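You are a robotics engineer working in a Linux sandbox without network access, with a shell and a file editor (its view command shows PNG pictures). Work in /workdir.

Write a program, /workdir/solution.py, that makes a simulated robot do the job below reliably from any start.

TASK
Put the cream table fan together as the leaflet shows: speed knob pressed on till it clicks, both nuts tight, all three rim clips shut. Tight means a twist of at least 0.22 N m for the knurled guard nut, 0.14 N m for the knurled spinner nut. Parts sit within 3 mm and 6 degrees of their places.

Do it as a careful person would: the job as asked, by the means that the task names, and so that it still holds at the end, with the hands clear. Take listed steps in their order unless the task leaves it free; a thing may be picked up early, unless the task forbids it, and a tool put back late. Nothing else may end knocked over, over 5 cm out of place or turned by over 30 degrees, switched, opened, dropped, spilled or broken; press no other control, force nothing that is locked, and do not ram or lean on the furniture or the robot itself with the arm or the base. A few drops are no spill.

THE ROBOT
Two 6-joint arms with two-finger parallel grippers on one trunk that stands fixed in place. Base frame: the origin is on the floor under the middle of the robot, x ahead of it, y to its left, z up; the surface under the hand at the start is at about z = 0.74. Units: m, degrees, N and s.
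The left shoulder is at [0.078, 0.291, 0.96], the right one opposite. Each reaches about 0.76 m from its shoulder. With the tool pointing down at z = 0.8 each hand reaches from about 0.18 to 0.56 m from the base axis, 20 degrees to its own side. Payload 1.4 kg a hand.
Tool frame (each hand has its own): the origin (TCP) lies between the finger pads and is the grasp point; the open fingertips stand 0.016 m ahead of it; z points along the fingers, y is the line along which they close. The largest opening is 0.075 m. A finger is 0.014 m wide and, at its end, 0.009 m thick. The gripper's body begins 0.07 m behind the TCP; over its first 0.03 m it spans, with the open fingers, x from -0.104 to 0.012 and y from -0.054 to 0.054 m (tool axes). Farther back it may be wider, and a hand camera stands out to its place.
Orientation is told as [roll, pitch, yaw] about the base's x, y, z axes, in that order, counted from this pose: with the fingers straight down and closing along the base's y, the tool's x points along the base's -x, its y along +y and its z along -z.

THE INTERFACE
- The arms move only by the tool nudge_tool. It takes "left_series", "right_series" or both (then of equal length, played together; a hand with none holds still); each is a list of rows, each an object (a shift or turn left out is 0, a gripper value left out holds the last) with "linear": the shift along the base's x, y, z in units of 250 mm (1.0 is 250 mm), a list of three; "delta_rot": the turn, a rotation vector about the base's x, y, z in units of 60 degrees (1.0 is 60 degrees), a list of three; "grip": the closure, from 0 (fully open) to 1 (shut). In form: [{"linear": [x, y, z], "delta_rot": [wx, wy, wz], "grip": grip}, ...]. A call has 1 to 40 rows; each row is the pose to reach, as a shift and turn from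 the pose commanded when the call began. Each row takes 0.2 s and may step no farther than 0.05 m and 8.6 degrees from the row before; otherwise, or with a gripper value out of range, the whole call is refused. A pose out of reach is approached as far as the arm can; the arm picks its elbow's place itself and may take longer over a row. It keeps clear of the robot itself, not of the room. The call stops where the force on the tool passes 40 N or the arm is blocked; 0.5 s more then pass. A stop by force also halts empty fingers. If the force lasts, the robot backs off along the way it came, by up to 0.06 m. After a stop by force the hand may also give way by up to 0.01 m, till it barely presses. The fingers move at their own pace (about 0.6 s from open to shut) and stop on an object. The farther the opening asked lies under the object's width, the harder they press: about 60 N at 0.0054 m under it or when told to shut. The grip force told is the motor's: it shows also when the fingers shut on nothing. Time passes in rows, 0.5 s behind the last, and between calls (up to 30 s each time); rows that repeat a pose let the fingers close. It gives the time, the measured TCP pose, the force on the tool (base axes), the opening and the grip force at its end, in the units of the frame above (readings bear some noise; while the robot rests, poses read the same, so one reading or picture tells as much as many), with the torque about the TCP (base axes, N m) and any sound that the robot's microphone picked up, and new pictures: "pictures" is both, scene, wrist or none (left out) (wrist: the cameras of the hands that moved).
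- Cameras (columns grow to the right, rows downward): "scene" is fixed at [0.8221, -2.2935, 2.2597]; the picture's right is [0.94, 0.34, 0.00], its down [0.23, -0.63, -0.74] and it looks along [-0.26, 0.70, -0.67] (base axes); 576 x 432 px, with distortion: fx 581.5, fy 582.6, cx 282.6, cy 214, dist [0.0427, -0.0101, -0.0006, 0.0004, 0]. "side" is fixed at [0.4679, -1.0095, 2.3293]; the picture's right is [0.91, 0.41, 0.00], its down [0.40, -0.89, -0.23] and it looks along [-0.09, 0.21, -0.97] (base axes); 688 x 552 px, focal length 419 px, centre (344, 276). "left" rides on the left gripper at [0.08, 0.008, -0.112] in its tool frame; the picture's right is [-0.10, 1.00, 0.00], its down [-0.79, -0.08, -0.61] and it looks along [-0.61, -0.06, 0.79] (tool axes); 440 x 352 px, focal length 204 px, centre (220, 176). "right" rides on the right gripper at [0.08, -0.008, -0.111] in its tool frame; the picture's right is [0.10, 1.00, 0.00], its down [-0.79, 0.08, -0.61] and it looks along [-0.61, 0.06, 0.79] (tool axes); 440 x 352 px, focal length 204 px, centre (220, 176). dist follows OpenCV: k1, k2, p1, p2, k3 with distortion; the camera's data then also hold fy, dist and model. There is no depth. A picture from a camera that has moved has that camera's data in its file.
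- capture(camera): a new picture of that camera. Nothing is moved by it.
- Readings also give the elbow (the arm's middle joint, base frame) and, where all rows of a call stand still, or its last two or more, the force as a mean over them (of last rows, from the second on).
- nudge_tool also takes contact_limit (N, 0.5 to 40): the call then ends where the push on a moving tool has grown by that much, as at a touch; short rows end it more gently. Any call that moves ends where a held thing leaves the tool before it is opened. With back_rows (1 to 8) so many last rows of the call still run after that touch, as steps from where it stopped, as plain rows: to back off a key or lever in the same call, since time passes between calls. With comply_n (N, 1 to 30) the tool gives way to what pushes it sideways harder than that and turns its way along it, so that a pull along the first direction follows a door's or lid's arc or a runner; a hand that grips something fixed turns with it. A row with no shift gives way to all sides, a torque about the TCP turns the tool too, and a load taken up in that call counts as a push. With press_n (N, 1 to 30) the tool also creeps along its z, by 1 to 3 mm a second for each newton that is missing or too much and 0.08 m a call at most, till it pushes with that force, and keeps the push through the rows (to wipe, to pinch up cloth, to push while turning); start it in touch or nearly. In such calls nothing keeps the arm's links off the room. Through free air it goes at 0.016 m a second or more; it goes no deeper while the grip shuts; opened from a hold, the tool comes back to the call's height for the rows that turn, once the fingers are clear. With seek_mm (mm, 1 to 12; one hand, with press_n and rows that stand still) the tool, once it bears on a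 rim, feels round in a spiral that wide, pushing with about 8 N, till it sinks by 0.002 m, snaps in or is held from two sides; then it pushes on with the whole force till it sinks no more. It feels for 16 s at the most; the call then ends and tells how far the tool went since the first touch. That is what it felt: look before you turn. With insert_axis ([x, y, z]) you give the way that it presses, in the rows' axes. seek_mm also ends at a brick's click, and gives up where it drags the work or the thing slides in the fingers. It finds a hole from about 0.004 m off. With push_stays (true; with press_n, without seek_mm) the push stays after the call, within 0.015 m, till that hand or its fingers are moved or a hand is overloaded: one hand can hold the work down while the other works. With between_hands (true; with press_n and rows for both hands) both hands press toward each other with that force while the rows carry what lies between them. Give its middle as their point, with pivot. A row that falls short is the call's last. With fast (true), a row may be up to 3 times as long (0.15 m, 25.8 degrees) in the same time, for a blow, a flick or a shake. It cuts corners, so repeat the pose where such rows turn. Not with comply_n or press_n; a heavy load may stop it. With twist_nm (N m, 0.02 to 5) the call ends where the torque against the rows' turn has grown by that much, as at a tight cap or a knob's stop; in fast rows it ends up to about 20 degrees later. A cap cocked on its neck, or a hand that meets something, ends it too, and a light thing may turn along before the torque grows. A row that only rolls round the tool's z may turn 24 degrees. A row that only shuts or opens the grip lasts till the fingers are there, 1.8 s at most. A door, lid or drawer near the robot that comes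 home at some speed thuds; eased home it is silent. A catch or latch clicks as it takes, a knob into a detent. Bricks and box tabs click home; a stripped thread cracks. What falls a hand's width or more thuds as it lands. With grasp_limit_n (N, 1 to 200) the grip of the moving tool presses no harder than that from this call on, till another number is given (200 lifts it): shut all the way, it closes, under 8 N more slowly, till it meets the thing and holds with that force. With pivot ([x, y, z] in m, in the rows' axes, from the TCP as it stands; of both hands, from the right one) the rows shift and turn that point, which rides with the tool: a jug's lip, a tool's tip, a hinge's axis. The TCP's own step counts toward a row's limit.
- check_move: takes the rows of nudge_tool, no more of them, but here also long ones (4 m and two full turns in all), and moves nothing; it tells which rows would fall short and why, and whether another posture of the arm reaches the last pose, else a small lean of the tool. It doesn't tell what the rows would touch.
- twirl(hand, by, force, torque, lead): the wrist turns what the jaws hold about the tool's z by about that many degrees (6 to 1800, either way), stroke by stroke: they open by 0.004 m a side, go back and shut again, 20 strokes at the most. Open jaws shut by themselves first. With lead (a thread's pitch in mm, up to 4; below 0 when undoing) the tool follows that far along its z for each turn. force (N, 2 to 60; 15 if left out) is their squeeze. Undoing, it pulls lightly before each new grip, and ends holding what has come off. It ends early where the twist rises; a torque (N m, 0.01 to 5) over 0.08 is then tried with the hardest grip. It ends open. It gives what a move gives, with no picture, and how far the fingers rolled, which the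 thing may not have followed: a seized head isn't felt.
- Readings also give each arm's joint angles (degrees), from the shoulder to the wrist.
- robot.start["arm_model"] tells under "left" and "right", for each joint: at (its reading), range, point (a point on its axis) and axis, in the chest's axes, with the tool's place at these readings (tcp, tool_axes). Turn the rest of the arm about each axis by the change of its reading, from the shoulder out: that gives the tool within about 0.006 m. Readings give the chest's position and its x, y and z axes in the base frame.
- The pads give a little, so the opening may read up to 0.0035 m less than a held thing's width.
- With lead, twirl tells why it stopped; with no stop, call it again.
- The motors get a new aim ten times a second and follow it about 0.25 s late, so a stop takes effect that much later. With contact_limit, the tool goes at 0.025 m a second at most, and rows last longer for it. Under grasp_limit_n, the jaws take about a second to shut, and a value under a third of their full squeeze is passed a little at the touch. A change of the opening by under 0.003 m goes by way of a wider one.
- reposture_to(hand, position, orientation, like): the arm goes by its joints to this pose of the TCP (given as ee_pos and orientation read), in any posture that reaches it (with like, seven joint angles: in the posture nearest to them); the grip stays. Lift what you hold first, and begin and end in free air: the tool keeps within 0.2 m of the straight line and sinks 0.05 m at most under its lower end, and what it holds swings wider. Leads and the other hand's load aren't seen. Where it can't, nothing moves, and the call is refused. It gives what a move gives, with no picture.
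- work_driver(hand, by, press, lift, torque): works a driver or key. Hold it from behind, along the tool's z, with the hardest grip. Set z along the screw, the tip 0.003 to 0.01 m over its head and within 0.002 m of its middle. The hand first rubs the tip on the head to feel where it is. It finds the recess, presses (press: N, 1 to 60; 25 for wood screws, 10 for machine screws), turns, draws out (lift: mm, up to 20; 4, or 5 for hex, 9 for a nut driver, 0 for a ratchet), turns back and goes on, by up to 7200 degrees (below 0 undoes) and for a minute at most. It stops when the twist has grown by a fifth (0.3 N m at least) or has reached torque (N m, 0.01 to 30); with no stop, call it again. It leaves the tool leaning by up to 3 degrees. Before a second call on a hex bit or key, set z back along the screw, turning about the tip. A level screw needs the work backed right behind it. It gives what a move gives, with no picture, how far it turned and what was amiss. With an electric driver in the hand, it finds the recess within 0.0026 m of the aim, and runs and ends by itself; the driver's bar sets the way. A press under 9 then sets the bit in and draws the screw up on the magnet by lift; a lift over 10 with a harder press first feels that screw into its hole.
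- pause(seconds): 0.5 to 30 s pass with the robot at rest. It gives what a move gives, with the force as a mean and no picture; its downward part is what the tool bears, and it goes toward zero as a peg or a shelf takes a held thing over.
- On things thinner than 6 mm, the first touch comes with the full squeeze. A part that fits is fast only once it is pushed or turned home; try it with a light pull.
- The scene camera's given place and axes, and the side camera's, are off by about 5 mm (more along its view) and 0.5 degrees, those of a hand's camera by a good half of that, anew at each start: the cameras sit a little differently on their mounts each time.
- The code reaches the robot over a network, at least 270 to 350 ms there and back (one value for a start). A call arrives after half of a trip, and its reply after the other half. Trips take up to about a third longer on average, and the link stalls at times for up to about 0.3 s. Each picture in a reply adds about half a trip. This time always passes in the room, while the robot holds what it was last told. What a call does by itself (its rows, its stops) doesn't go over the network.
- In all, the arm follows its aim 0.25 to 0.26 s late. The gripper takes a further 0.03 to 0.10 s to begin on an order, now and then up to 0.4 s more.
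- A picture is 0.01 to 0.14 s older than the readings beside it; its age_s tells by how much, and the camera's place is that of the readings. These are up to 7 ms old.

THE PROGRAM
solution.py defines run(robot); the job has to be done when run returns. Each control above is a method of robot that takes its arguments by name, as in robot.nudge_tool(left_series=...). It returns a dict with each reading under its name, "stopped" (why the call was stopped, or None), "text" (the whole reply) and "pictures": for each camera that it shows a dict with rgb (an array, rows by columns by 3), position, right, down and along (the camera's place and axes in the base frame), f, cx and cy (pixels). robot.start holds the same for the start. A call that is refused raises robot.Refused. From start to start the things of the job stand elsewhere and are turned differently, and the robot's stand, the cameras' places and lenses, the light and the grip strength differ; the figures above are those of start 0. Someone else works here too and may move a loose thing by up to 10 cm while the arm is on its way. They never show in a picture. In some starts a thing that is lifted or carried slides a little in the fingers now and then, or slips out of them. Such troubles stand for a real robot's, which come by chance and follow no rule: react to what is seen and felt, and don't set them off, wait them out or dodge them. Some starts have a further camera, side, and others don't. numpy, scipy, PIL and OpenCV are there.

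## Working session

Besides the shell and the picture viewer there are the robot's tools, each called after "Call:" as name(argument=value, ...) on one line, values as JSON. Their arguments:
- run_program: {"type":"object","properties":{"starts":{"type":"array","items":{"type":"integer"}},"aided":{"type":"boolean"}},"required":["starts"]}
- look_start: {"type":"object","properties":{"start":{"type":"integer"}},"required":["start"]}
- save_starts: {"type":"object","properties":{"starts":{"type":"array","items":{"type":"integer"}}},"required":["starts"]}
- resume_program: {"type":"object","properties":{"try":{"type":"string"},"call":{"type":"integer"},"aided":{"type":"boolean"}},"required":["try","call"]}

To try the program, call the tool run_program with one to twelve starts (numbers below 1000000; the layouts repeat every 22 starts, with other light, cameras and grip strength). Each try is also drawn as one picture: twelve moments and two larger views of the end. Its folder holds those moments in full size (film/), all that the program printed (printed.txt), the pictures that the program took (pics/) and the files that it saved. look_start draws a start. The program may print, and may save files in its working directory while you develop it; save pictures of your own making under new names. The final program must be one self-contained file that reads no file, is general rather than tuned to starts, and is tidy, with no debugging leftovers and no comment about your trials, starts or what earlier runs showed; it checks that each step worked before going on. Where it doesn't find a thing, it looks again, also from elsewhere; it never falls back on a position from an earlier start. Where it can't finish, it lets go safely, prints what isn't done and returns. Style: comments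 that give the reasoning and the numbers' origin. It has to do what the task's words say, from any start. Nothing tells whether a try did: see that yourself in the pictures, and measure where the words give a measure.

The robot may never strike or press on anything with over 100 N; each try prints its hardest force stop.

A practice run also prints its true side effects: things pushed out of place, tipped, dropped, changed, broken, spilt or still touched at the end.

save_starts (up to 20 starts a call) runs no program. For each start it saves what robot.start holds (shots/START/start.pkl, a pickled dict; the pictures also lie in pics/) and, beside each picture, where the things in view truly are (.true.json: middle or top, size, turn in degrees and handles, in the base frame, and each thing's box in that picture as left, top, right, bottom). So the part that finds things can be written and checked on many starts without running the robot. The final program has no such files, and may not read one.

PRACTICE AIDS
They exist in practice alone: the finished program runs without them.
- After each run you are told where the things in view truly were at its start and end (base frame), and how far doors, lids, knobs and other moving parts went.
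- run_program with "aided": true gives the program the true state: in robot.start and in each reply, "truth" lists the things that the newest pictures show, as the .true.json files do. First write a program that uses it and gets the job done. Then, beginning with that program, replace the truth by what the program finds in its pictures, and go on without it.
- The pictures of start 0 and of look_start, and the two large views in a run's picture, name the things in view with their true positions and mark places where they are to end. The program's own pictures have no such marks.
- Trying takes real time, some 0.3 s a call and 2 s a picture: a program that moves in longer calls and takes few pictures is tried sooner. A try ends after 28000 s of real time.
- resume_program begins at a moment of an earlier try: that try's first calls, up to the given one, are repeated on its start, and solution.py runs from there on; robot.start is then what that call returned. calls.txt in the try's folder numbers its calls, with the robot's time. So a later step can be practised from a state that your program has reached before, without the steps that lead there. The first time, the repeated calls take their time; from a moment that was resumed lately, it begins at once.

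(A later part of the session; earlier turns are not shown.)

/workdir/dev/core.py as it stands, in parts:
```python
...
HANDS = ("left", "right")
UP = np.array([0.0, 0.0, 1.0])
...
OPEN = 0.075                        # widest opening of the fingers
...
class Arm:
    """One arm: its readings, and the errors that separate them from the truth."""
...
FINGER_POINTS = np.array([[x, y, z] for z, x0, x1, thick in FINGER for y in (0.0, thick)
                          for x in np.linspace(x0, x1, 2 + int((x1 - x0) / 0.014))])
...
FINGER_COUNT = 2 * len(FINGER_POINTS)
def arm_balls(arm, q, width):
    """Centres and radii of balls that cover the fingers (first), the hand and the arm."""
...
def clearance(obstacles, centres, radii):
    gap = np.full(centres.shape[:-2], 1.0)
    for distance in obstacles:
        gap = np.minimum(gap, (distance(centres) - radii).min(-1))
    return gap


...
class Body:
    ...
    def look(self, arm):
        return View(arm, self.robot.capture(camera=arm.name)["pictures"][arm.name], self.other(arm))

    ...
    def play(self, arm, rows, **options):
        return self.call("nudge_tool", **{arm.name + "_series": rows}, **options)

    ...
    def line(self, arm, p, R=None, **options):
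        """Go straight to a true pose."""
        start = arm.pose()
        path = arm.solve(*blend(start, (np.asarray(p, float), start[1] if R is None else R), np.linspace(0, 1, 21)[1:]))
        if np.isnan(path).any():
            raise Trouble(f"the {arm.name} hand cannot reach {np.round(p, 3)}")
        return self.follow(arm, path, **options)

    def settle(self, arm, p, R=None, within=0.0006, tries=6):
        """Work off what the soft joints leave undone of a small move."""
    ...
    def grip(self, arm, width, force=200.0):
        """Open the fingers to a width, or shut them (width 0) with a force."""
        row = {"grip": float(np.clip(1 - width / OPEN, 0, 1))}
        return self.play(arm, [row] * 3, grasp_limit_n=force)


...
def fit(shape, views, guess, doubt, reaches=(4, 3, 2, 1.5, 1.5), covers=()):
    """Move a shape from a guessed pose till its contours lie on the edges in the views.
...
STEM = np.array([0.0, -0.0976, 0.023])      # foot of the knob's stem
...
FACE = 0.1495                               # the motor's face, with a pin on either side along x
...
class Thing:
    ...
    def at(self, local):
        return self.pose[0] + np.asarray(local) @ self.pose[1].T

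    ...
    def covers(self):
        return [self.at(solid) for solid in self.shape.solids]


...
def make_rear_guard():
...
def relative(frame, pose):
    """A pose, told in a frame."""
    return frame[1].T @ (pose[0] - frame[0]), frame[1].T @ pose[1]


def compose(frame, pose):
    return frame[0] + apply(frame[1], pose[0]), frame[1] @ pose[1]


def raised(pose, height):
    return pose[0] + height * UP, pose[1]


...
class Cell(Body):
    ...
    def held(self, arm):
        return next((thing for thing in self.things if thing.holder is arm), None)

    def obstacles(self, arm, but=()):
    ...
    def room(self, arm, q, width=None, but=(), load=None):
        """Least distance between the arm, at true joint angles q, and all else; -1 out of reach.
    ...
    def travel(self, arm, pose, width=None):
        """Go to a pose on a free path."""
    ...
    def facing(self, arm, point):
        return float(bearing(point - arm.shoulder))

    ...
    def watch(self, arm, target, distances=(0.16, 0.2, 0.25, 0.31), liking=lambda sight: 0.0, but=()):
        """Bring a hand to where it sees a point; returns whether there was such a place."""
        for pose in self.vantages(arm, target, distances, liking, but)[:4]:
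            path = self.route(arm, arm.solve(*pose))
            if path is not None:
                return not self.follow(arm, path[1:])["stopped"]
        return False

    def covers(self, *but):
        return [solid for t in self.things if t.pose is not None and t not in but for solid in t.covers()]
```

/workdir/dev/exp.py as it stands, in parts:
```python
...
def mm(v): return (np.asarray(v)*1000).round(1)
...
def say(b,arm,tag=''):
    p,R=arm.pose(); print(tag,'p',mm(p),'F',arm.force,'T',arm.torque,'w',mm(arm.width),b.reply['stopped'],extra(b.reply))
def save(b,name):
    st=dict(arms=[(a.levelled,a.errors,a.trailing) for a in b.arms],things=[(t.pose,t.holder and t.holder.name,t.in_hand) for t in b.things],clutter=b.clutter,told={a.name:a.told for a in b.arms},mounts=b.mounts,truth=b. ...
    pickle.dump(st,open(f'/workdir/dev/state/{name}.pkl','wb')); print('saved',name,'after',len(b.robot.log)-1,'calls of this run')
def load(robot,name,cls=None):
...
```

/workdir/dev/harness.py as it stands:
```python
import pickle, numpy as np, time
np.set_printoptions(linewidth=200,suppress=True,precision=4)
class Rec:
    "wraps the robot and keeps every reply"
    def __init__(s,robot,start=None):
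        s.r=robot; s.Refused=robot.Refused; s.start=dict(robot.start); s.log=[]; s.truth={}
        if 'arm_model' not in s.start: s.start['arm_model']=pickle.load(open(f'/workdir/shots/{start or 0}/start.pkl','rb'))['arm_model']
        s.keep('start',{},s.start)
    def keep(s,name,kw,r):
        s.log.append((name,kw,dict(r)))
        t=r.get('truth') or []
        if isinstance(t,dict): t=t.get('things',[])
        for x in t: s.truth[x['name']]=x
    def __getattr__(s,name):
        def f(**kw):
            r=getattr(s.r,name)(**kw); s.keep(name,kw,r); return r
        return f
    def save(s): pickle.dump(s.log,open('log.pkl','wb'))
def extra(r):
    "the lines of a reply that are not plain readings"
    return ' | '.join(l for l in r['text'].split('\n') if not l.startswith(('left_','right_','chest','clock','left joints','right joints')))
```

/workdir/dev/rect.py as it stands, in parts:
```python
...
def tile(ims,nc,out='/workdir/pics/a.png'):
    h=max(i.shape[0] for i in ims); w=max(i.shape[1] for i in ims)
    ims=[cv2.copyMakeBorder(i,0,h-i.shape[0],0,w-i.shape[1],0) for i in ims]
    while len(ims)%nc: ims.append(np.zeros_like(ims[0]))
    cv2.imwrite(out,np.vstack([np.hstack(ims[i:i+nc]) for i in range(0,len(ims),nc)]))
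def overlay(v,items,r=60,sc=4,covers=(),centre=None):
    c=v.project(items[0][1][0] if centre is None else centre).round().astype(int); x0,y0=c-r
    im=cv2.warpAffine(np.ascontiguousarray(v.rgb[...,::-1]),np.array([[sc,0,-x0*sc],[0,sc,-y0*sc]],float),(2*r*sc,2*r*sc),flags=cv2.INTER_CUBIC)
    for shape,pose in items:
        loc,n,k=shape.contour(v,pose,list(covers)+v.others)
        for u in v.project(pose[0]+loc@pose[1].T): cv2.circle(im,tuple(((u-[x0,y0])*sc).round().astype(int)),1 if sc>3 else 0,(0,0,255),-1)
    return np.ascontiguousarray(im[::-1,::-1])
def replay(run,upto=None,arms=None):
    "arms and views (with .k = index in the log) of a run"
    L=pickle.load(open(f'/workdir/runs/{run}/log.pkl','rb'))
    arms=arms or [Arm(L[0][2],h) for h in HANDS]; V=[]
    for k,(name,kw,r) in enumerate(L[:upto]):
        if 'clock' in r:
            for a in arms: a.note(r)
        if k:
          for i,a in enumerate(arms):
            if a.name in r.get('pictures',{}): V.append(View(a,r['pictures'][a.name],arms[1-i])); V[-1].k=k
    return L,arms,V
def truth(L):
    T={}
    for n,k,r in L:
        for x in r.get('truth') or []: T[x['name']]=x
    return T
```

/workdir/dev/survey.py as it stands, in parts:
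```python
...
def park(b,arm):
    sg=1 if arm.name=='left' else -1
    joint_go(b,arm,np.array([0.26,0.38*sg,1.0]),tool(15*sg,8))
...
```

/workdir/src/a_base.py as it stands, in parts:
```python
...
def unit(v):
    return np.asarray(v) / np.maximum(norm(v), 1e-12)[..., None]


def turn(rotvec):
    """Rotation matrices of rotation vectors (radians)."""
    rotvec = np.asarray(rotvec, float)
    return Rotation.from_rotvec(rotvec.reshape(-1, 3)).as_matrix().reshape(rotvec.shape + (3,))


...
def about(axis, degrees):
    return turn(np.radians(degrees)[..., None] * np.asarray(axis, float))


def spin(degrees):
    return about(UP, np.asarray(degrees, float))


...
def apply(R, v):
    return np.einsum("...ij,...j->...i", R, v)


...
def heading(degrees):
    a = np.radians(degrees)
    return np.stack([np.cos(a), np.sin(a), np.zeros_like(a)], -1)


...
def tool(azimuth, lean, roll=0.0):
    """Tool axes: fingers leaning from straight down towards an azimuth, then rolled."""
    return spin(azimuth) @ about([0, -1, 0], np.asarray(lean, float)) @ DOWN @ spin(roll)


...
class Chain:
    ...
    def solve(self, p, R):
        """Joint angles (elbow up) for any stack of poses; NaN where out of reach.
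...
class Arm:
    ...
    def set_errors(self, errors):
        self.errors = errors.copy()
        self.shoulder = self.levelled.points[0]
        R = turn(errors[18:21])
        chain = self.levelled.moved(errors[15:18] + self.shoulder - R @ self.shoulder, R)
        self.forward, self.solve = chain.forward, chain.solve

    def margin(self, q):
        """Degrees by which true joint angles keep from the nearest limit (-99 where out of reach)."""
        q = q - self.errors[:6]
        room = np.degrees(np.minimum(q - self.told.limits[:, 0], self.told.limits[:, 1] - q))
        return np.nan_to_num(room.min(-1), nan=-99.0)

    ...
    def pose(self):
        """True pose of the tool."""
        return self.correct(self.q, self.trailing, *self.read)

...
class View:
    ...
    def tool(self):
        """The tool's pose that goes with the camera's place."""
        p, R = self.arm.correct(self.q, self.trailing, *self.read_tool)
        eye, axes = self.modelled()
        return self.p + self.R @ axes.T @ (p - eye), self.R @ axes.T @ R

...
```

```bash
cd /workdir && tail -5 runs/008_start1/calls.txt | cut -c1-200; sed -n 54,58p runs/008_start1/calls.txt | cut -c1-200; cat >> dev/exp.py <<'EOF'

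def pinch(foot,az,lean,low=0.0025):
    R=tool(az,lean); lean=np.asarray(lean,float)
    x0=0.004*np.clip(lean/20,-1,1)
    tip=np.stack([x0,0*x0,0*x0+0.016],-1)
    return foot+UP*(low+(0.007-np.abs(x0))*np.abs(np.sin(np.radians(lean))))[...,None]-apply(R,tip),R
def options(b,arm,foot,width,low=0.0025,but=(),lifts=(0,0.04),leans=np.arange(0,56,5.)):
    az,lean=np.meshgrid(b.facing(arm,foot)+np.arange(-70,71,10.),leans)
    p,R=pinch(foot,az,lean,low); score=np.full(az.shape,1.)
    for h in lifts:
        q=arm.solve(p+h*UP,R); ok=arm.margin(q)>6
        c,r=arm_balls(arm,q[ok],width); tips=np.r_[np.tile(FINGER_POINTS[:,2],2)>-0.02,np.zeros(len(r)-FINGER_COUNT,bool)]
        g=np.full(az.shape,-1.); g[ok]=np.minimum(clearance(b.obstacles(arm,but),c[:,~tips],r[~tips]),clearance(b.obstacles(arm,but)[1:],c[:,tips],r[tips])+0.012)
        score=np.minimum(score,g)
    return az,lean,score
def both(b): return [b.look(a) for a in b.arms]
def refit(b,t,V,doubt,reaches=(6,4,3,2,1.5,1.5)):
    f=fit(t.shape,V,t.pose,np.array(doubt,float),reaches,covers=b.covers(t))
    print(' refit',t.name,mm(f.p-t.p),'yaw',round(f.yaw,1),'tilt',round(f.tilt,1),round(f.support,2),f.count,mm(f.spread[:3]))
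    t.pose=f.pose
    if t.holder: t.in_hand=relative(t.holder.pose(),t.pose)
    return f
def pick(b,arm,t,az,lean,low=0.0025,force=200,lift=0.04):
    w=2*(0.02 if t is b.propeller else 0.0247 if t is b.front else t.radius)
    b.travel(arm,raised(pinch(t.p,az,lean,low),0.04),min(OPEN,w+0.025))
    refit(b,t,[b.look(arm)],[.01,.01,.0005,0,0,3*bool(t.period)])
    g=pinch(t.p,az,lean,low)
    b.line(arm,*raised(g,0.008),step=0.015); b.settle(arm,*g,within=0.0012,tries=4); say(b,arm,'at grasp')
    b.grip(arm,0,force); say(b,arm,'gripped')
    t.in_hand=relative(arm.pose(),t.pose); t.in_hand[0][1]=0; t.holder=arm
    b.line(arm,*raised(g,lift),step=0.015); say(b,arm,'lifted')
def hand_for(t,pose): 
    R=pose[1]@t.in_hand[1].T; return pose[0]-R@t.in_hand[0],R
def upright(t,az):
    "rotation of the held thing that has it upright with the tool at an azimuth"
    z=t.in_hand[1][:,2]; lean=np.degrees(np.arctan2(-z[0],-z[2])); R=tool(az,lean)@t.in_hand[1]
    return turn(np.cross(R[:,2],UP))@R
def shot(b,V,things,name,r=50,sc=5,centre=None):
    from rect import overlay,tile
    tile([overlay(v,[(t.shape,t.pose) for t in things],r=r,sc=sc,centre=centre) for v in V],len(V),name+'.png')
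EOF
cat > solution.py <<'EOF'
import sys
sys.path.insert(0,'/workdir/dev')
from exp import *
def run(robot):
    b=load(robot,'s1')
    try: go(b)
    finally: b.robot.save()
def go(b):
    k=b.knob; seat=b.fan.at(STEM)
    for arm in b.arms:
        a1,l,s1=options(b,arm,k.p,0.05,but=[k]); a2,l,s2=options(b,arm,seat,0.04,but=[k])
        print(arm.name,mm(s1.max(1)),mm(s2.max(1)))
    arm=b.right; o=b.left
    a1,l,s1=options(b,arm,k.p,0.05,but=[k]); a2,l,s2=options(b,arm,seat,0.04,but=[k])
    i=np.argmax(np.minimum(np.minimum(s1.max(1),s2.max(1)),0.015)-1e-5*l[:,0]); lean=l[i,0]
    az1=a1[i,np.argmax(np.minimum(s1[i],.02)-1e-5*abs(np.arange(15)-7))]; az2=a2[i,np.argmax(np.minimum(s2[i],.02)-1e-5*abs(np.arange(15)-7))]
    print(lean,az1,az2)
    pick(b,arm,k,az1,lean)
    v=b.look(arm); refit(b,k,[v],[.002,.002,.002,3,3,0])
    Rk=upright(k,az2)
    b.travel(arm,hand_for(k,(seat+0.035*UP,Rk)))
    b.settle(arm,*hand_for(k,(seat+0.018*UP,Rk)),within=0.0015)
    print('watch',b.watch(o,seat+0.02*UP,liking=lambda s:-abs(s@heading(az2))-abs(s[:,2]+0.35),but=[k]))
    for i in range(2):
        V=both(b); refit(b,b.fan,V,[.002,.002,.001,0,0,1],(3,2,1.5)); refit(b,k,V,[.002,.002,.002,3,3,0]); seat=b.fan.at(STEM)
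        shot(b,V,[k,b.fan],'k%d'%i)
        Rk=upright(k,az2)
        print(b.settle(arm,*hand_for(k,(seat+0.014*UP,Rk)),within=0.0007),mm(k.p-seat))
    save(b,'k1')
    r=b.play(arm,[{}]*10,press_n=15,seek_mm=4,insert_axis=[0,0,-1]); say(b,arm,'seek'); print(mm(k.p-seat))
    V=both(b); refit(b,k,V,[.002,.002,.004,3,3,0]); shot(b,V,[k,b.fan],'k2'); print(mm(k.p-seat),b.robot.truth['speed knob'])
EOF
```

```text
92 174.1 s nudge_tool
93 175.3 s nudge_tool
94 176.5 s nudge_tool
95 177.7 s nudge_tool
96 178.9 s nudge_tool
54 106.0 s capture
55 109.4 s nudge_tool
56 130.2 s nudge_tool
57 131.4 s nudge_tool
58 132.6 s nudge_tool
```

Call:
resume_program(try="008_start1", call=55, aided=true)

```text
start 1: the program ran to its end; ended at 154 s after 27 calls; force stops 0; side effects: tf knob is still touched; picture: runs/009_start1/film.png
truly, at the start (base frame, m): cream table fan middle [0.429, -0.07, 0.841], turned -42.0 degrees; rear guard middle [0.563, -0.206, 0.757], turned -38.0 degrees; blue propeller middle [0.67, -0.009, 0.753], turned 39.0 degrees; front guard middle [0.289, 0.08, 0.768], turned -35.0 degrees; speed knob middle [0.462, 0.11, 0.749], turned 54.0 degrees; knurled guard nut middle [0.514, 0.054, 0.747], turned 136.0 degrees; knurled spinner nut middle [0.354, 0.254, 0.749], turned -148.0 degrees; back rim clip middle [0.349, 0.164, 0.748], turned to 110.0 degrees (shut 0.0, open 110.0); right rim clip middle [0.332, -0.014, 0.748], turned to 110.0 degrees (shut 0.0, open 110.0); left rim clip middle [0.186, 0.09, 0.748], turned to 110.0 degrees (shut 0.0, open 110.0); red plug middle [0.288, 0.285, 0.746], turned -45.0 degrees; red test lead middle [0.181, 0.207, 0.742]; red plug middle [0.26, 0.314, 0.746], turned -45.0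 degrees; yellow plug middle [0.232, 0.342, 0.746], turned -45.0 degrees; yellow test lead middle [0.124, 0.263, 0.742]; red plug middle [0.175, 0.398, 0.746], turned -45.0 degrees
truly, at the end (base frame, m): cream table fan middle [0.429, -0.069, 0.841], turned -42.0 degrees; rear guard middle [0.563, -0.206, 0.757], turned -38.0 degrees; blue propeller middle [0.67, -0.009, 0.753], turned 39.0 degrees; front guard middle [0.289, 0.08, 0.768], turned -35.0 degrees; speed knob middle [0.383, -0.12, 0.773], turned 47.0 degrees; knurled guard nut middle [0.514, 0.054, 0.747], turned 136.0 degrees; knurled spinner nut middle [0.354, 0.254, 0.749], turned -148.0 degrees; right rim clip middle [0.332, -0.014, 0.748], turned to 110.0 degrees (shut 0.0, open 110.0); back rim clip middle [0.349, 0.164, 0.748], turned to 110.0 degrees (shut 0.0, open 110.0); red plug middle [0.288, 0.285, 0.746], turned -45.0 degrees; yellow test lead middle [0.124, 0.263, 0.742]
truly, parts that move: back rim clip turns from 0 (shut) to 110 (open) degrees: 110 at the start, 110 to 110 on the way, 110 at the end; right rim clip turns from 0 (shut) to 110 (open) degrees: 110 at the start, 110 to 110 on the way, 110 at the end; left rim clip turns from 0 (shut) to 110 (open) degrees: 110 at the start, 110 to 110 on the way, 110 at the end
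left [30.4 33.8 38.3 41.6 40.3 38.8 37.  35.  32.7 25.4 11.9 -1.8] [-1000.  -1000.  -1000.      3.7    -1.4    -1.4    -1.3     5.8    14.5    14.5    14.5    14.5]
right [-1000.  -1000.  -1000.  -1000.     31.5    31.6    27.4    20.1    16.6     8.1    -0.2    -6.3] [-1.4 -1.3 -1.5 -1.3 -1.5 -1.5  7.8 14.5 14.5 14.5 14.5 14.5]
35.0 45.26296555440593 39.12830067429999
 refit speed knob [-0.9 -0.6 -0.1] yaw 54.0 tilt 0.0 0.83 114 [0.5 0.6 0.5]
at grasp p [456.6  99.9 759.8] F [-0.3  0.3  1.3] T [ 0.02  0.03 -0.02] w 51.8 None 
gripped p [456.4  99.8 759.5] F [ 0.  -0.5  0.7] T [-0.02  0.02  0.04] w 25.2 None 
lifted p [452.4  98.  790.5] F [ 1.5  2.3 -1.2] T [-0.01 -0.03  0.03] w 25.2 None 
 refit speed knob [ 0.9  1.7 -0.4] yaw 54.1 tilt 1.3 0.99 82 [0.8 0.9 0.5]
watch True
 refit fan [-0.1  0.9  0.7] yaw -43.4 tilt 0.0 0.7 454 [0.2 0.2 0.1]
 refit speed knob [-0.8  0.4  0.8] yaw 47.6 tilt 0.4 0.97 100 [0.4 0.4 0.2]
0.0005463048464745686 [-0.2  0.5 13.8]
 refit fan [-0.3  0.4  0.2] yaw -43.2 tilt 0.0 0.71 456 [0.2 0.1 0.1]
 refit speed knob [-0.1 -0.1 -0.5] yaw 48.0 tilt 0.4 0.95 99 [0.4 0.4 0.2]
0.0004961630399959929 [-0.1 -0.2 14.4]
saved k1 after 24 calls of this run
seek p [ 372.  -127.7  784. ] F [ 1.5 -0.2 -1.2] T [0.13 0.15 0.02] w 25.2 stopped in row 10 (right hand): it sank and bears again, or is held from two sides; the commanded pose is now the measured one the right tool went since the first touch: [-0.0009, -0.0008, -0.0096] | heard: snap | stopped in row 10 (right hand): it sank and bears again, or is held from two sides; the commanded pose is now the measured one
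[0.  0.9 0.7]
 refit speed knob [-0.3  0.2  0.1] yaw 47.4 tilt 0.3 0.96 92 [0.6 0.5 0.3]
[-0.3  1.1  0.8] {'name': 'speed knob', 'centre': [0.383, -0.12, 0.773], 'size': [0.027, 0.027, 0.018], 'yaw': 47.0, 'tilt': 1, 'foot_top_z': [0.764, 0.782]}
```

```bash
cd /workdir && tail -4 runs/009_start1/calls.txt; cat >> dev/exp.py <<'EOF'
def rim_grasp(phi,side,lam,beta=12,depth=0.011):
    "tool pose in the rear guard's frame"
    phi,lam=np.broadcast_arrays(np.asarray(phi,float),np.asarray(lam,float))
    R0=about([0,1,0],beta+0*lam)@tool(90*side+0*lam,lam)
    tip=np.stack([0.004*np.clip(lam/20,-1,1),0*lam,0*lam+0.016],-1)
    p=np.array([0.0868,0,0.033])-depth*np.array([np.sin(np.radians(beta)),0,np.cos(np.radians(beta))])-apply(R0,tip)
    return apply(spin(phi),p),spin(phi)@R0
def release(b,arm,width,lift=0.04):
    t=b.held(arm)
    if t: t.holder=None
    b.grip(arm,width); p,R=arm.pose(); b.line(arm,p+lift*UP,step=0.015)
EOF
cat > solution.py <<'EOF'
import sys
sys.path.insert(0,'/workdir/dev')
from exp import *
def run(robot):
    b=load(robot,'k1')
    try: go(b)
    finally: b.robot.save()
def go(b):
    arm=b.right; o=b.left; g=b.rear
    release(b,arm,0.045); b.park(o)
    C=[]
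    for side in (1,-1):
      phi,lam=np.meshgrid(np.arange(0,360,10.),np.arange(-20,46,5.)); G=rim_grasp(phi,side,lam)
      def ok(pose,hs):
          s=np.ones(phi.shape)
          for h in hs:
              q=arm.solve(*raised(compose(pose,G),h)); s=np.minimum(s,np.minimum(b.room(arm,q,0.03,but=[g])*1000,arm.margin(q)))
              s=np.minimum(s*1.0,99) if h!=hs[0] else np.minimum(b.room(arm,q,0.03,but=[g])*1000,arm.margin(q))
          return s
      s1=ok(g.pose,(0,0.04))
      for flip in (0,180):
          s2=ok((b.fan.at([0,0,FACE]),spin(b.fan.yaw+flip)),(0,0.075)); s=np.minimum(s1,s2)
          C+=[(s[i]-0.1*abs(lam[i]),side,flip,phi[i],lam[i],s1[i],s2[i]) for i in zip(*np.nonzero(s>3))]
    C.sort(reverse=True); print(np.array(C[:12]),len(C))
    _,side,flip,phi,lam,*_=C[0]; G=rim_grasp(phi,side,lam)
    b.travel(arm,raised(compose(g.pose,G),0.04),0.03)
    refit(b,g,[b.look(arm)],[.005,.005,.0005,0,0,3]); P=compose(g.pose,G)
    b.line(arm,*raised(P,0.008),step=0.015); b.settle(arm,*P,within=0.0012,tries=4); say(b,arm,'at grasp')
    save(b,'r0')
    v0=b.look(arm)
    b.grip(arm,0,40); say(b,arm,'gripped')
    g.in_hand=relative(arm.pose(),g.pose); g.holder=arm
    v1=b.look(arm); refit(b,g,[v1],[.002,.002,.002,4,4,3],(10,8,6,4,3,2,1.5))
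    b.line(arm,*raised(P,0.04),step=0.015); say(b,arm,'lifted')
    v2=b.look(arm); refit(b,g,[v2],[.002,.002,.002,4,4,3],(10,8,6,4,3,2,1.5)); print(b.robot.truth['rear guard'])
    print('in hand',relative(G,(np.zeros(3),np.eye(3))),g.in_hand)
    shot(b,[v0,v1,v2],[g],'r',r=170,sc=1.5 if 0 else 2,centre=arm.pose()[0])
    save(b,'r1'); print(flip)
EOF
```

```text
79 146.9 s nudge_tool
80 152.5 s nudge_tool
81 152.8 s capture
82 153.2 s capture
```

Call:
resume_program(try="009_start1", call=80, aided=true)

```text
start 1: the program ran to its end; ended at 172 s after 12 calls; force stops 0; side effects: tf rear is still touched; picture: runs/010_start1/film.png
truly, at the start (base frame, m): cream table fan middle [0.429, -0.07, 0.841], turned -42.0 degrees; rear guard middle [0.563, -0.206, 0.757], turned -38.0 degrees; blue propeller middle [0.67, -0.009, 0.753], turned 39.0 degrees; front guard middle [0.289, 0.08, 0.768], turned -35.0 degrees; speed knob middle [0.462, 0.11, 0.749], turned 54.0 degrees; knurled guard nut middle [0.514, 0.054, 0.747], turned 136.0 degrees; knurled spinner nut middle [0.354, 0.254, 0.749], turned -148.0 degrees; back rim clip middle [0.349, 0.164, 0.748], turned to 110.0 degrees (shut 0.0, open 110.0); right rim clip middle [0.332, -0.014, 0.748], turned to 110.0 degrees (shut 0.0, open 110.0); left rim clip middle [0.186, 0.09, 0.748], turned to 110.0 degrees (shut 0.0, open 110.0); red plug middle [0.288, 0.285, 0.746], turned -45.0 degrees; red test lead middle [0.181, 0.207, 0.742]; red plug middle [0.26, 0.314, 0.746], turned -45.0 degrees; yellow plug middle [0.232, 0.342, 0.746], turned -45.0 degrees; yellow test lead middle [0.124, 0.263, 0.742]; red plug middle [0.175, 0.398, 0.746], turned -45.0 degrees
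truly, at the end (base frame, m): cream table fan middle [0.429, -0.07, 0.841], turned -42.0 degrees; rear guard middle [0.55, -0.21, 0.769], turned -38.0 degrees; blue propeller middle [0.67, -0.009, 0.753], turned 39.0 degrees; front guard middle [0.289, 0.08, 0.768], turned -35.0 degrees; speed knob middle [0.383, -0.12, 0.773], turned 42.0 degrees; knurled guard nut middle [0.514, 0.054, 0.747], turned 136.0 degrees; knurled spinner nut middle [0.354, 0.254, 0.749], turned -148.0 degrees; yellow plug middle [0.232, 0.342, 0.746], turned -45.0 degrees; yellow plug middle [0.203, 0.37, 0.746], turned -45.0 degrees; red plug middle [0.26, 0.314, 0.746], turned -45.0 degrees; red plug middle [0.175, 0.398, 0.746], turned -45.0 degrees; red plug middle [0.288, 0.285, 0.746], turned -45.0 degrees; yellow test lead middle [0.124, 0.263, 0.742]; red test lead middle [0.181, 0.207, 0.742]; back rim clip middle [0.349, 0.164, 0.748], turned to 110.0 degrees (shut 0.0, open 110.0)
truly, parts that move: back rim clip turns from 0 (shut) to 110 (open) degrees: 110 at the start, 110 to 110 on the way, 110 at the end; right rim clip turns from 0 (shut) to 110 (open) degrees: 110 at the start, 110 to 110 on the way, 110 at the end; left rim clip turns from 0 (shut) to 110 (open) degrees: 110 at the start, 110 to 110 on the way, 110 at the end
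[[ 17.8672   1.       0.     250.       0.      17.8672  20.8306]
 [ 17.865    1.       0.     260.       0.      17.865   20.0524]
 [ 17.8633   1.       0.     270.       0.      17.8633  18.2403]
 [ 17.8191  -1.       0.     240.       0.      17.8727  17.8191]
 [ 16.8611   1.       0.     250.       5.      17.3611  19.8127]
 [ 16.8582   1.       0.     260.       5.      17.3582  20.6238]
 [ 16.8581  -1.       0.     230.       5.      17.3581  18.6446]
 [ 16.8555   1.       0.     270.       5.      17.3555  20.3826]
 [ 16.8548  -1.       0.     240.       5.      17.3548  20.2044]
 [ 16.8533   1.       0.     280.       5.      17.3533  19.0188]
 [ 16.7653   1.       0.     250.      -5.      17.2653  21.5729]
 [ 16.764    1.       0.     260.      -5.      17.264   19.2208]] 178
 refit rear guard [-0.5 -1.3  1. ] yaw -39.7 tilt 0.0 0.97 713 [0.1 0.1 0.2]
at grasp p [ 477.5 -259.5  778.6] F [ 0.5 -0.6  0.4] T [-0.01  0.   -0.01] w 30.0 None 
saved r0 after 7 calls of this run
gripped p [ 482.7 -256.9  779.8] F [0.2 0.4 1.4] T [ 0.16 -0.26  0.03] w 4.8 None 
 refit rear guard [4.1 2.1 0.3] yaw -38.9 tilt 1.1 0.94 659 [0.2 0.1 0.2]
lifted p [ 470.6 -261.2  811.5] F [ 0.8  0.8 -2.3] T [ 0.01 -0.06  0.  ] w 4.0 None 
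 refit rear guard [-2.   0.2  1.1] yaw -37.4 tilt 6.6 0.2 144 [0.7 0.2 0.8]
{'name': 'rear guard', 'centre': [0.55, -0.21, 0.769], 'size': [0.18, 0.18, 0.034], 'yaw': -38.0, 'tilt': 14, 'foot_top_z': [0.724, 0.814]}
in hand (array([0.    , 0.078 , 0.0553]), array([[-0.9397,  0.342 ,  0.    ],
       [ 0.3345,  0.9192,  0.2079],
       [ 0.0711,  0.1954, -0.9781]])) (array([0.0007, 0.0745, 0.0565]), array([[-0.925 ,  0.376 ,  0.0546],
       [ 0.3756,  0.8833,  0.2807],
       [ 0.0573,  0.2801, -0.9582]]))
saved r1 after 12 calls of this run
0
```

View /workdir/runs/010_start1/r.png

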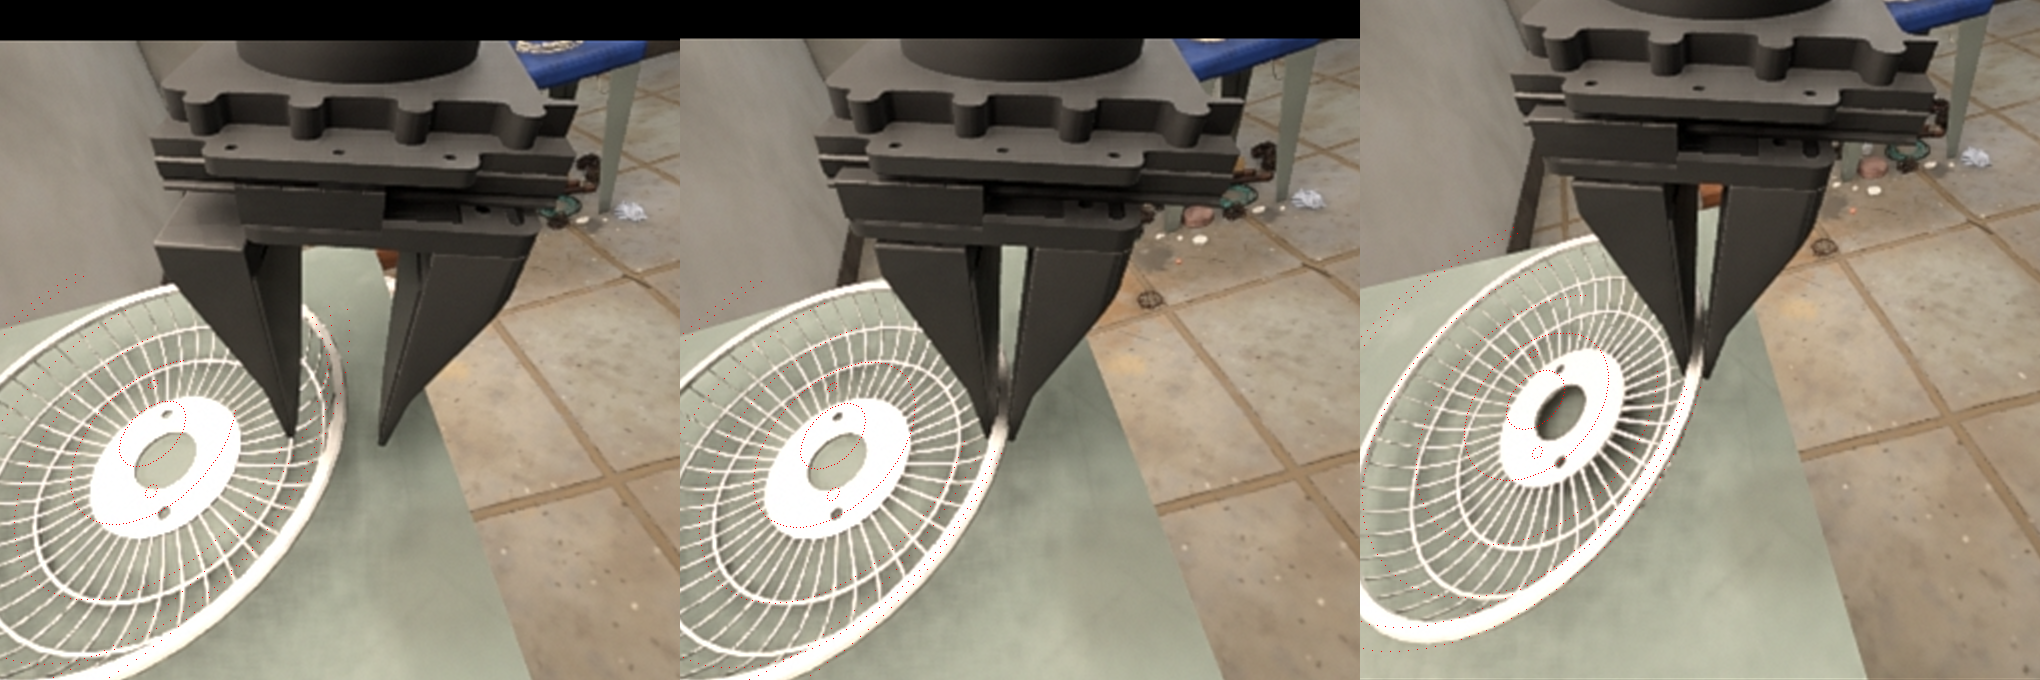

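```bash
cd /workdir && sed -i 's/beta=12,depth=0.011/beta=0,depth=0.011/' dev/exp.py && python3 - <<'EOF'
s=open('solution.py').read()
s=s.replace("shot(b,[v0,v1,v2],[g],'r',r=170,sc=1.5 if 0 else 2,centre=arm.pose()[0])","shot(b,[v2],[g],'r',r=170,sc=2,centre=arm.pose()[0])")
open('solution.py','w').write(s)
EOF
```

```text
(no output)
```

Call:
resume_program(try="009_start1", call=80, aided=true)

```text
start 1: the program ran to its end; ended at 172 s after 13 calls; force stops 0; side effects: tf rear is still touched; picture: runs/011_start1/film.png
truly, at the start (base frame, m): cream table fan middle [0.429, -0.07, 0.841], turned -42.0 degrees; rear guard middle [0.563, -0.206, 0.757], turned -38.0 degrees; blue propeller middle [0.67, -0.009, 0.753], turned 39.0 degrees; front guard middle [0.289, 0.08, 0.768], turned -35.0 degrees; speed knob middle [0.462, 0.11, 0.749], turned 54.0 degrees; knurled guard nut middle [0.514, 0.054, 0.747], turned 136.0 degrees; knurled spinner nut middle [0.354, 0.254, 0.749], turned -148.0 degrees; back rim clip middle [0.349, 0.164, 0.748], turned to 110.0 degrees (shut 0.0, open 110.0); right rim clip middle [0.332, -0.014, 0.748], turned to 110.0 degrees (shut 0.0, open 110.0); left rim clip middle [0.186, 0.09, 0.748], turned to 110.0 degrees (shut 0.0, open 110.0); red plug middle [0.288, 0.285, 0.746], turned -45.0 degrees; red test lead middle [0.181, 0.207, 0.742]; red plug middle [0.26, 0.314, 0.746], turned -45.0 degrees; yellow plug middle [0.232, 0.342, 0.746], turned -45.0 degrees; yellow test lead middle [0.124, 0.263, 0.742]; red plug middle [0.175, 0.398, 0.746], turned -45.0 degrees
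truly, at the end (base frame, m): cream table fan middle [0.429, -0.07, 0.841], turned -42.0 degrees; rear guard middle [0.559, -0.209, 0.77], turned -34.0 degrees; blue propeller middle [0.67, -0.009, 0.753], turned 39.0 degrees; front guard middle [0.289, 0.08, 0.768], turned -35.0 degrees; speed knob middle [0.383, -0.12, 0.773], turned 42.0 degrees; knurled guard nut middle [0.514, 0.054, 0.747], turned 136.0 degrees; knurled spinner nut middle [0.354, 0.254, 0.749], turned -148.0 degrees; yellow plug middle [0.232, 0.342, 0.746], turned -45.0 degrees; yellow plug middle [0.203, 0.37, 0.746], turned -45.0 degrees; red plug middle [0.26, 0.314, 0.746], turned -45.0 degrees; red plug middle [0.175, 0.398, 0.746], turned -45.0 degrees; red plug middle [0.288, 0.285, 0.746], turned -45.0 degrees; yellow test lead middle [0.124, 0.263, 0.742]; red test lead middle [0.181, 0.207, 0.742]
truly, parts that move: back rim clip turns from 0 (shut) to 110 (open) degrees: 110 at the start, 110 to 110 on the way, 110 at the end; right rim clip turns from 0 (shut) to 110 (open) degrees: 110 at the start, 110 to 110 on the way, 110 at the end; left rim clip turns from 0 (shut) to 110 (open) degrees: 110 at the start, 110 to 110 on the way, 110 at the end
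[[ 18.9737   1.       0.     310.      20.      20.9737  21.028 ]
 [ 18.9699   1.       0.     320.      20.      20.9699  21.1683]
 [ 18.2416   1.       0.     290.      25.      20.7416  21.6904]
 [ 18.2365   1.       0.     300.      25.      20.7365  25.6785]
 [ 18.2316   1.       0.     310.      25.      20.7316  28.2686]
 [ 18.2268   1.       0.     320.      25.      20.7268  29.3998]
 [ 18.2222   1.       0.     330.      25.      20.7222  29.0523]
 [ 18.2179   1.       0.     340.      25.      20.7179  27.1962]
 [ 18.2139   1.       0.     350.      25.      20.7139  23.7247]
 [ 18.2046  -1.       0.     210.      25.      20.7046  26.1745]
 [ 18.2031  -1.       0.     220.      25.      20.7031  22.379 ]
 [ 17.954    1.       0.     330.      20.      20.9661  19.954 ]] 155
 refit rear guard [-0.7 -0.6  0.7] yaw -39.3 tilt 0.0 0.96 657 [0.1 0.1 0.1]
at grasp p [ 553.9 -301.9  778.8] F [0.3 1.  0.9] T [-0.01  0.05  0.05] w 30.0 None 
saved r0 after 8 calls of this run
gripped p [ 555.9 -297.9  783.6] F [-1.2 -1.1  4. ] T [0.47 0.02 0.11] w 7.2 None 
 refit rear guard [-2.9  1.2  1. ] yaw -35.0 tilt 3.4 0.92 602 [0.2 0.2 0.2]
lifted p [ 553.9 -300.5  812.6] F [0.1 0.2 0.8] T [0.33 0.   0.04] w 4.5 None 
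 refit rear guard [ 0.9 -1.6 -2.2] yaw -34.4 tilt 7.0 0.19 128 [0.3 0.4 0.5]
{'name': 'rear guard', 'centre': [0.559, -0.209, 0.77], 'size': [0.18, 0.18, 0.034], 'yaw': -34.0, 'tilt': 15, 'foot_top_z': [0.721, 0.819]}
in hand (array([0.0115, 0.0868, 0.0367]), array([[-0.7198, -0.604 , -0.342 ],
       [-0.6428,  0.766 ,  0.    ],
       [ 0.262 ,  0.2198, -0.9397]])) (array([0.019 , 0.0816, 0.0427]), array([[-0.7907, -0.4942, -0.3614],
       [-0.5683,  0.812 ,  0.1331],
       [ 0.2277,  0.3107, -0.9229]]))
saved r1 after 13 calls of this run
0
```

```bash
cd /workdir && sed -i 's/beta=0,depth=0.011/beta=27,depth=0.012/' dev/exp.py
```

```text
(no output)
```

Call:
resume_program(try="009_start1", call=80, aided=true)

```text
start 1: the program ran to its end; ended at 173 s after 14 calls; force stops 0; side effects: tf rear is still touched; picture: runs/012_start1/film.png
truly, at the start (base frame, m): cream table fan middle [0.429, -0.07, 0.841], turned -42.0 degrees; rear guard middle [0.563, -0.206, 0.757], turned -38.0 degrees; blue propeller middle [0.67, -0.009, 0.753], turned 39.0 degrees; front guard middle [0.289, 0.08, 0.768], turned -35.0 degrees; speed knob middle [0.462, 0.11, 0.749], turned 54.0 degrees; knurled guard nut middle [0.514, 0.054, 0.747], turned 136.0 degrees; knurled spinner nut middle [0.354, 0.254, 0.749], turned -148.0 degrees; back rim clip middle [0.349, 0.164, 0.748], turned to 110.0 degrees (shut 0.0, open 110.0); right rim clip middle [0.332, -0.014, 0.748], turned to 110.0 degrees (shut 0.0, open 110.0); left rim clip middle [0.186, 0.09, 0.748], turned to 110.0 degrees (shut 0.0, open 110.0); red plug middle [0.288, 0.285, 0.746], turned -45.0 degrees; red test lead middle [0.181, 0.207, 0.742]; red plug middle [0.26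, 0.314, 0.746], turned -45.0 degrees; yellow plug middle [0.232, 0.342, 0.746], turned -45.0 degrees; yellow test lead middle [0.124, 0.263, 0.742]; red plug middle [0.175, 0.398, 0.746], turned -45.0 degrees
truly, at the end (base frame, m): cream table fan middle [0.429, -0.07, 0.841], turned -42.0 degrees; rear guard middle [0.551, -0.204, 0.775], turned -35.0 degrees; blue propeller middle [0.67, -0.009, 0.753], turned 39.0 degrees; front guard middle [0.289, 0.08, 0.768], turned -35.0 degrees; speed knob middle [0.383, -0.12, 0.773], turned 42.0 degrees; knurled guard nut middle [0.514, 0.054, 0.747], turned 136.0 degrees; knurled spinner nut middle [0.354, 0.254, 0.749], turned -148.0 degrees; right rim clip middle [0.332, -0.014, 0.748], turned to 110.0 degrees (shut 0.0, open 110.0); yellow plug middle [0.232, 0.342, 0.746], turned -45.0 degrees; yellow plug middle [0.203, 0.37, 0.746], turned -45.0 degrees; red plug middle [0.26, 0.314, 0.746], turned -45.0 degrees; red plug middle [0.175, 0.398, 0.746], turned -45.0 degrees; red plug middle [0.288, 0.285, 0.746], turned -45.0 degrees; yellow test lead middle [0.124, 0.263, 0.742]; red test lead middle [0.181, 0.207, 0.742]
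truly, parts that move: back rim clip turns from 0 (shut) to 110 (open) degrees: 110 at the start, 110 to 110 on the way, 110 at the end; right rim clip turns from 0 (shut) to 110 (open) degrees: 110 at the start, 110 to 110 on the way, 110 at the end; left rim clip turns from 0 (shut) to 110 (open) degrees: 110 at the start, 110 to 110 on the way, 110 at the end
[[ 12.7841  -1.       0.     220.       0.      12.7841  26.3736]
 [ 12.7771  -1.       0.     230.       0.      12.7771  32.8507]
 [ 12.7697  -1.       0.     240.       0.      12.7697  37.5852]
 [ 12.7569   1.       0.     250.       0.      12.7569  24.9619]
 [ 12.7519   1.       0.     260.       0.      12.7519  38.5015]
 [ 12.7481   1.       0.     270.       0.      12.7481  38.2459]
 [ 12.7454   1.       0.     280.       0.      12.7454  33.8122]
 [ 12.7439   1.       0.     290.       0.      12.7439  27.6187]
 [ 12.7436   1.       0.     300.       0.      12.7436  19.6412]
 [ 11.8118  -1.       0.     220.       5.      12.3118  31.9424]
 [ 11.8045  -1.       0.     230.       5.      12.3045  36.96  ]
 [ 11.7971  -1.       0.     240.       5.      12.2971  38.1407]] 168
 refit rear guard [-1.9 -0.7  1.2] yaw -39.2 tilt 0.0 0.98 682 [0.1 0.1 0.2]
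at grasp p [ 464.6 -216.   777.2] F [-0.5 -0.1 -0.9] T [0.01 0.   0.  ] w 30.0 None 
saved r0 after 9 calls of this run
gripped p [ 465.6 -215.9  777.5] F [0.6 0.7 1.2] T [ 0.05 -0.04 -0.02] w 3.8 None 
 refit rear guard [1.5 3.9 1.6] yaw -37.0 tilt 1.2 0.95 640 [0.3 0.1 0.2]
lifted p [ 456.5 -218.7  809.3] F [-1.1 -1.6 -1.1] T [-0.03  0.07  0.01] w 3.8 None 
 refit rear guard [-2.9 -4.  -1.2] yaw -35.6 tilt 6.5 0.19 131 [0.6 0.3 0.7]
{'name': 'rear guard', 'centre': [0.551, -0.204, 0.775], 'size': [0.18, 0.18, 0.034], 'yaw': -35.0, 'tilt': 9, 'foot_top_z': [0.738, 0.812]}
in hand (array([ 0.    , -0.0624,  0.0728]), array([[ 0.6428, -0.766 ,  0.    ],
       [-0.6826, -0.5727, -0.454 ],
       [ 0.3478,  0.2918, -0.891 ]])) (array([-0.0003, -0.0598,  0.0714]), array([[ 0.5903, -0.8004, -0.1047],
       [-0.7586, -0.5058, -0.4107],
       [ 0.2758,  0.3219, -0.9057]]))
saved r1 after 14 calls of this run
0
```

```bash
cd /workdir && cat > /tmp/t10.py <<'EOF'
import sys; sys.path.insert(0,'/workdir/dev')
from rect import *
g=make_rear_guard(); ims=[]
for run in ('010_start1','011_start1','012_start1'):
    st=pickle.load(open('/workdir/dev/state/k1.pkl','rb'))
    L=pickle.load(open(f'/workdir/runs/{run}/log.pkl','rb')); arms=[Arm(L[0][2],h) for h in HANDS]
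    for a,(lv,e,tr) in zip(arms,st['arms']): a.levelled=lv; a.told=st['told'][a.name]; a.set_errors(e)
    L,arms,V=replay(run,arms=arms); v=V[-1]; tp=v.tool()
    tip=tp[0]+tp[1]@[0,0,0.005]; out=unit((tip-[0.555,-0.214,0])*[1,1,0]); ax=np.cross(UP,out); best=[]
    for a in np.arange(-20,21,3.):
      for yaw in (-6,0,6):
        R=about(ax,a)@spin(yaw); P=(tip+R@(-0.0875*out-0.032*UP),R@spin(-39))
        f=fit(g.shape,[v],P,np.r_[.004,.004,.004,4,4,4],(8,6,4,3,2,1.5)); best.append((f.count,a,f))
    _,a,f=max(best,key=lambda x:x[0]); print(run,a,f.support,f.count,f.p,f.yaw,f.tilt,'up in (out,tan)',f.R[:,2]@out,f.R[:,2]@ax, 'tool in guard',relative(f.pose,tp)[0],np.degrees(np.arcsin((f.R.T@tp[1])[2])))
    ims.append(overlay(v,[(g.shape,f.pose)],r=150,sc=2,centre=tip))
tile(ims,3)
EOF
python3 /tmp/t10.py
```

```text
010_start1 -14.0 0.9388646288209607 645 [ 0.538  -0.2216  0.7545] -38.812751876821366 14.239823666787396 up in (out,tan) -0.24563672718970417 -0.013012349263577996 tool in guard [-0.0323 -0.0838  0.036 ] [  1.2702  24.3548 -65.6078]
011_start1 -17.0 0.9133522727272727 643 [ 0.5502 -0.224   0.7543] -34.74841954150021 15.43774834811112 up in (out,tan) -0.2645012523613975 0.029947662585262238 tool in guard [ 0.0539 -0.0711  0.0361] [-20.9074  16.1293 -63.1123]
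012_start1 -5.0 0.9518072289156626 632 [ 0.5387 -0.2127  0.7612] -36.7357431325674 8.849612633715628 up in (out,tan) -0.1525138959440213 -0.02016718742956429 tool in guard [-0.0671 -0.0582  0.0349] [ -1.0003 -33.7866 -56.1945]
```

View /workdir/pics/a.png

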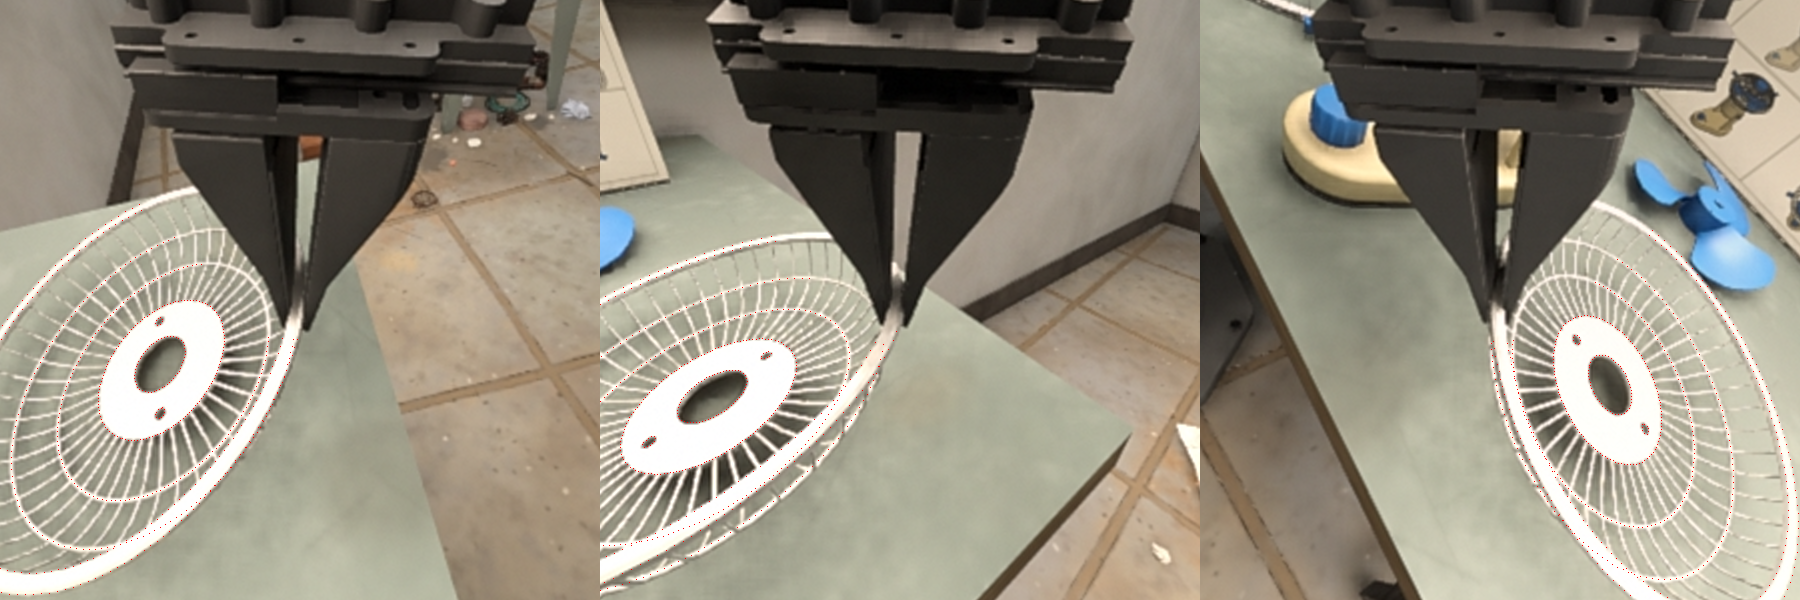

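```bash
cd /workdir && sed -i 's/beta=27,depth=0.012/beta=33,depth=0.012/' dev/exp.py && python3 - <<'EOF'
s=open('solution.py').read()
a=s.index("    v0=b.look(arm)")
s=s[:a]+'''    b.grip(arm,0,60); say(b,arm,'gripped')
    g.in_hand=relative(arm.pose(),g.pose); g.holder=arm
    refit(b,g,[b.look(arm)],[.004,.004,.002,4,4,4],(10,8,6,4,3,2,1.5))
    b.line(arm,*raised(P,0.05),step=0.015); say(b,arm,'lifted')
    refit(b,g,[b.look(arm)],[.004,.004,.004,4,4,4],(10,8,6,4,3,2,1.5)); print(b.robot.truth['rear guard'])
    seat=lambda h:(b.fan.at([0,0,FACE+h]),spin(b.fan.yaw+flip))
    b.travel(arm,hand_for(g,seat(0.08)))
    refit(b,g,[b.look(arm)],[.002,.002,.002,2,2,2])
    b.settle(arm,*hand_for(g,seat(0.065)),within=0.002)
    b.line(arm,*hand_for(g,seat(0.025)),step=0.008)
    print('watch',b.watch(o,seat(0.02)[0],distances=(0.2,0.25,0.3),liking=lambda s:-abs(s[:,2]+0.7),but=[g,b.fan]))
    for i in range(2):
        V=both(b); refit(b,b.fan,V,[.002,.002,.001,0,0,0.5],(3,2,1.5)); refit(b,g,V,[.002,.002,.002,2,2,2],(4,3,2,1.5))
        shot(b,V,[g,b.fan],'r%d'%i,r=100,sc=3)
        print(b.settle(arm,*hand_for(g,seat(0.018)),within=0.0007),mm(g.p-seat(0)[0]))
    save(b,'r2')
    for h in (0.012,0.006,0.001,-0.001):
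        b.line(arm,*hand_for(g,seat(h)),step=0.002); say(b,arm,'down'); print(mm(g.p-seat(0)[0]))
    V=both(b); refit(b,g,V,[.002,.002,.003,2,2,2],(4,3,2,1.5)); shot(b,V,[g,b.fan],'r2',r=100,sc=3); print(mm(g.p-seat(0)[0]),b.fan.yaw,b.robot.truth['rear guard'])
    g.holder=None; b.grip(arm,0.02)
    V=both(b); refit(b,g,V,[.002,.002,.003,2,2,2],(4,3,2,1.5)); shot(b,V,[g,b.fan],'r3',r=100,sc=3); print(mm(g.p-seat(0)[0]),b.fan.yaw,b.robot.truth['rear guard'])
    save(b,'r3')
'''
open('solution.py','w').write(s)
EOF
```

```text
(no output)
```

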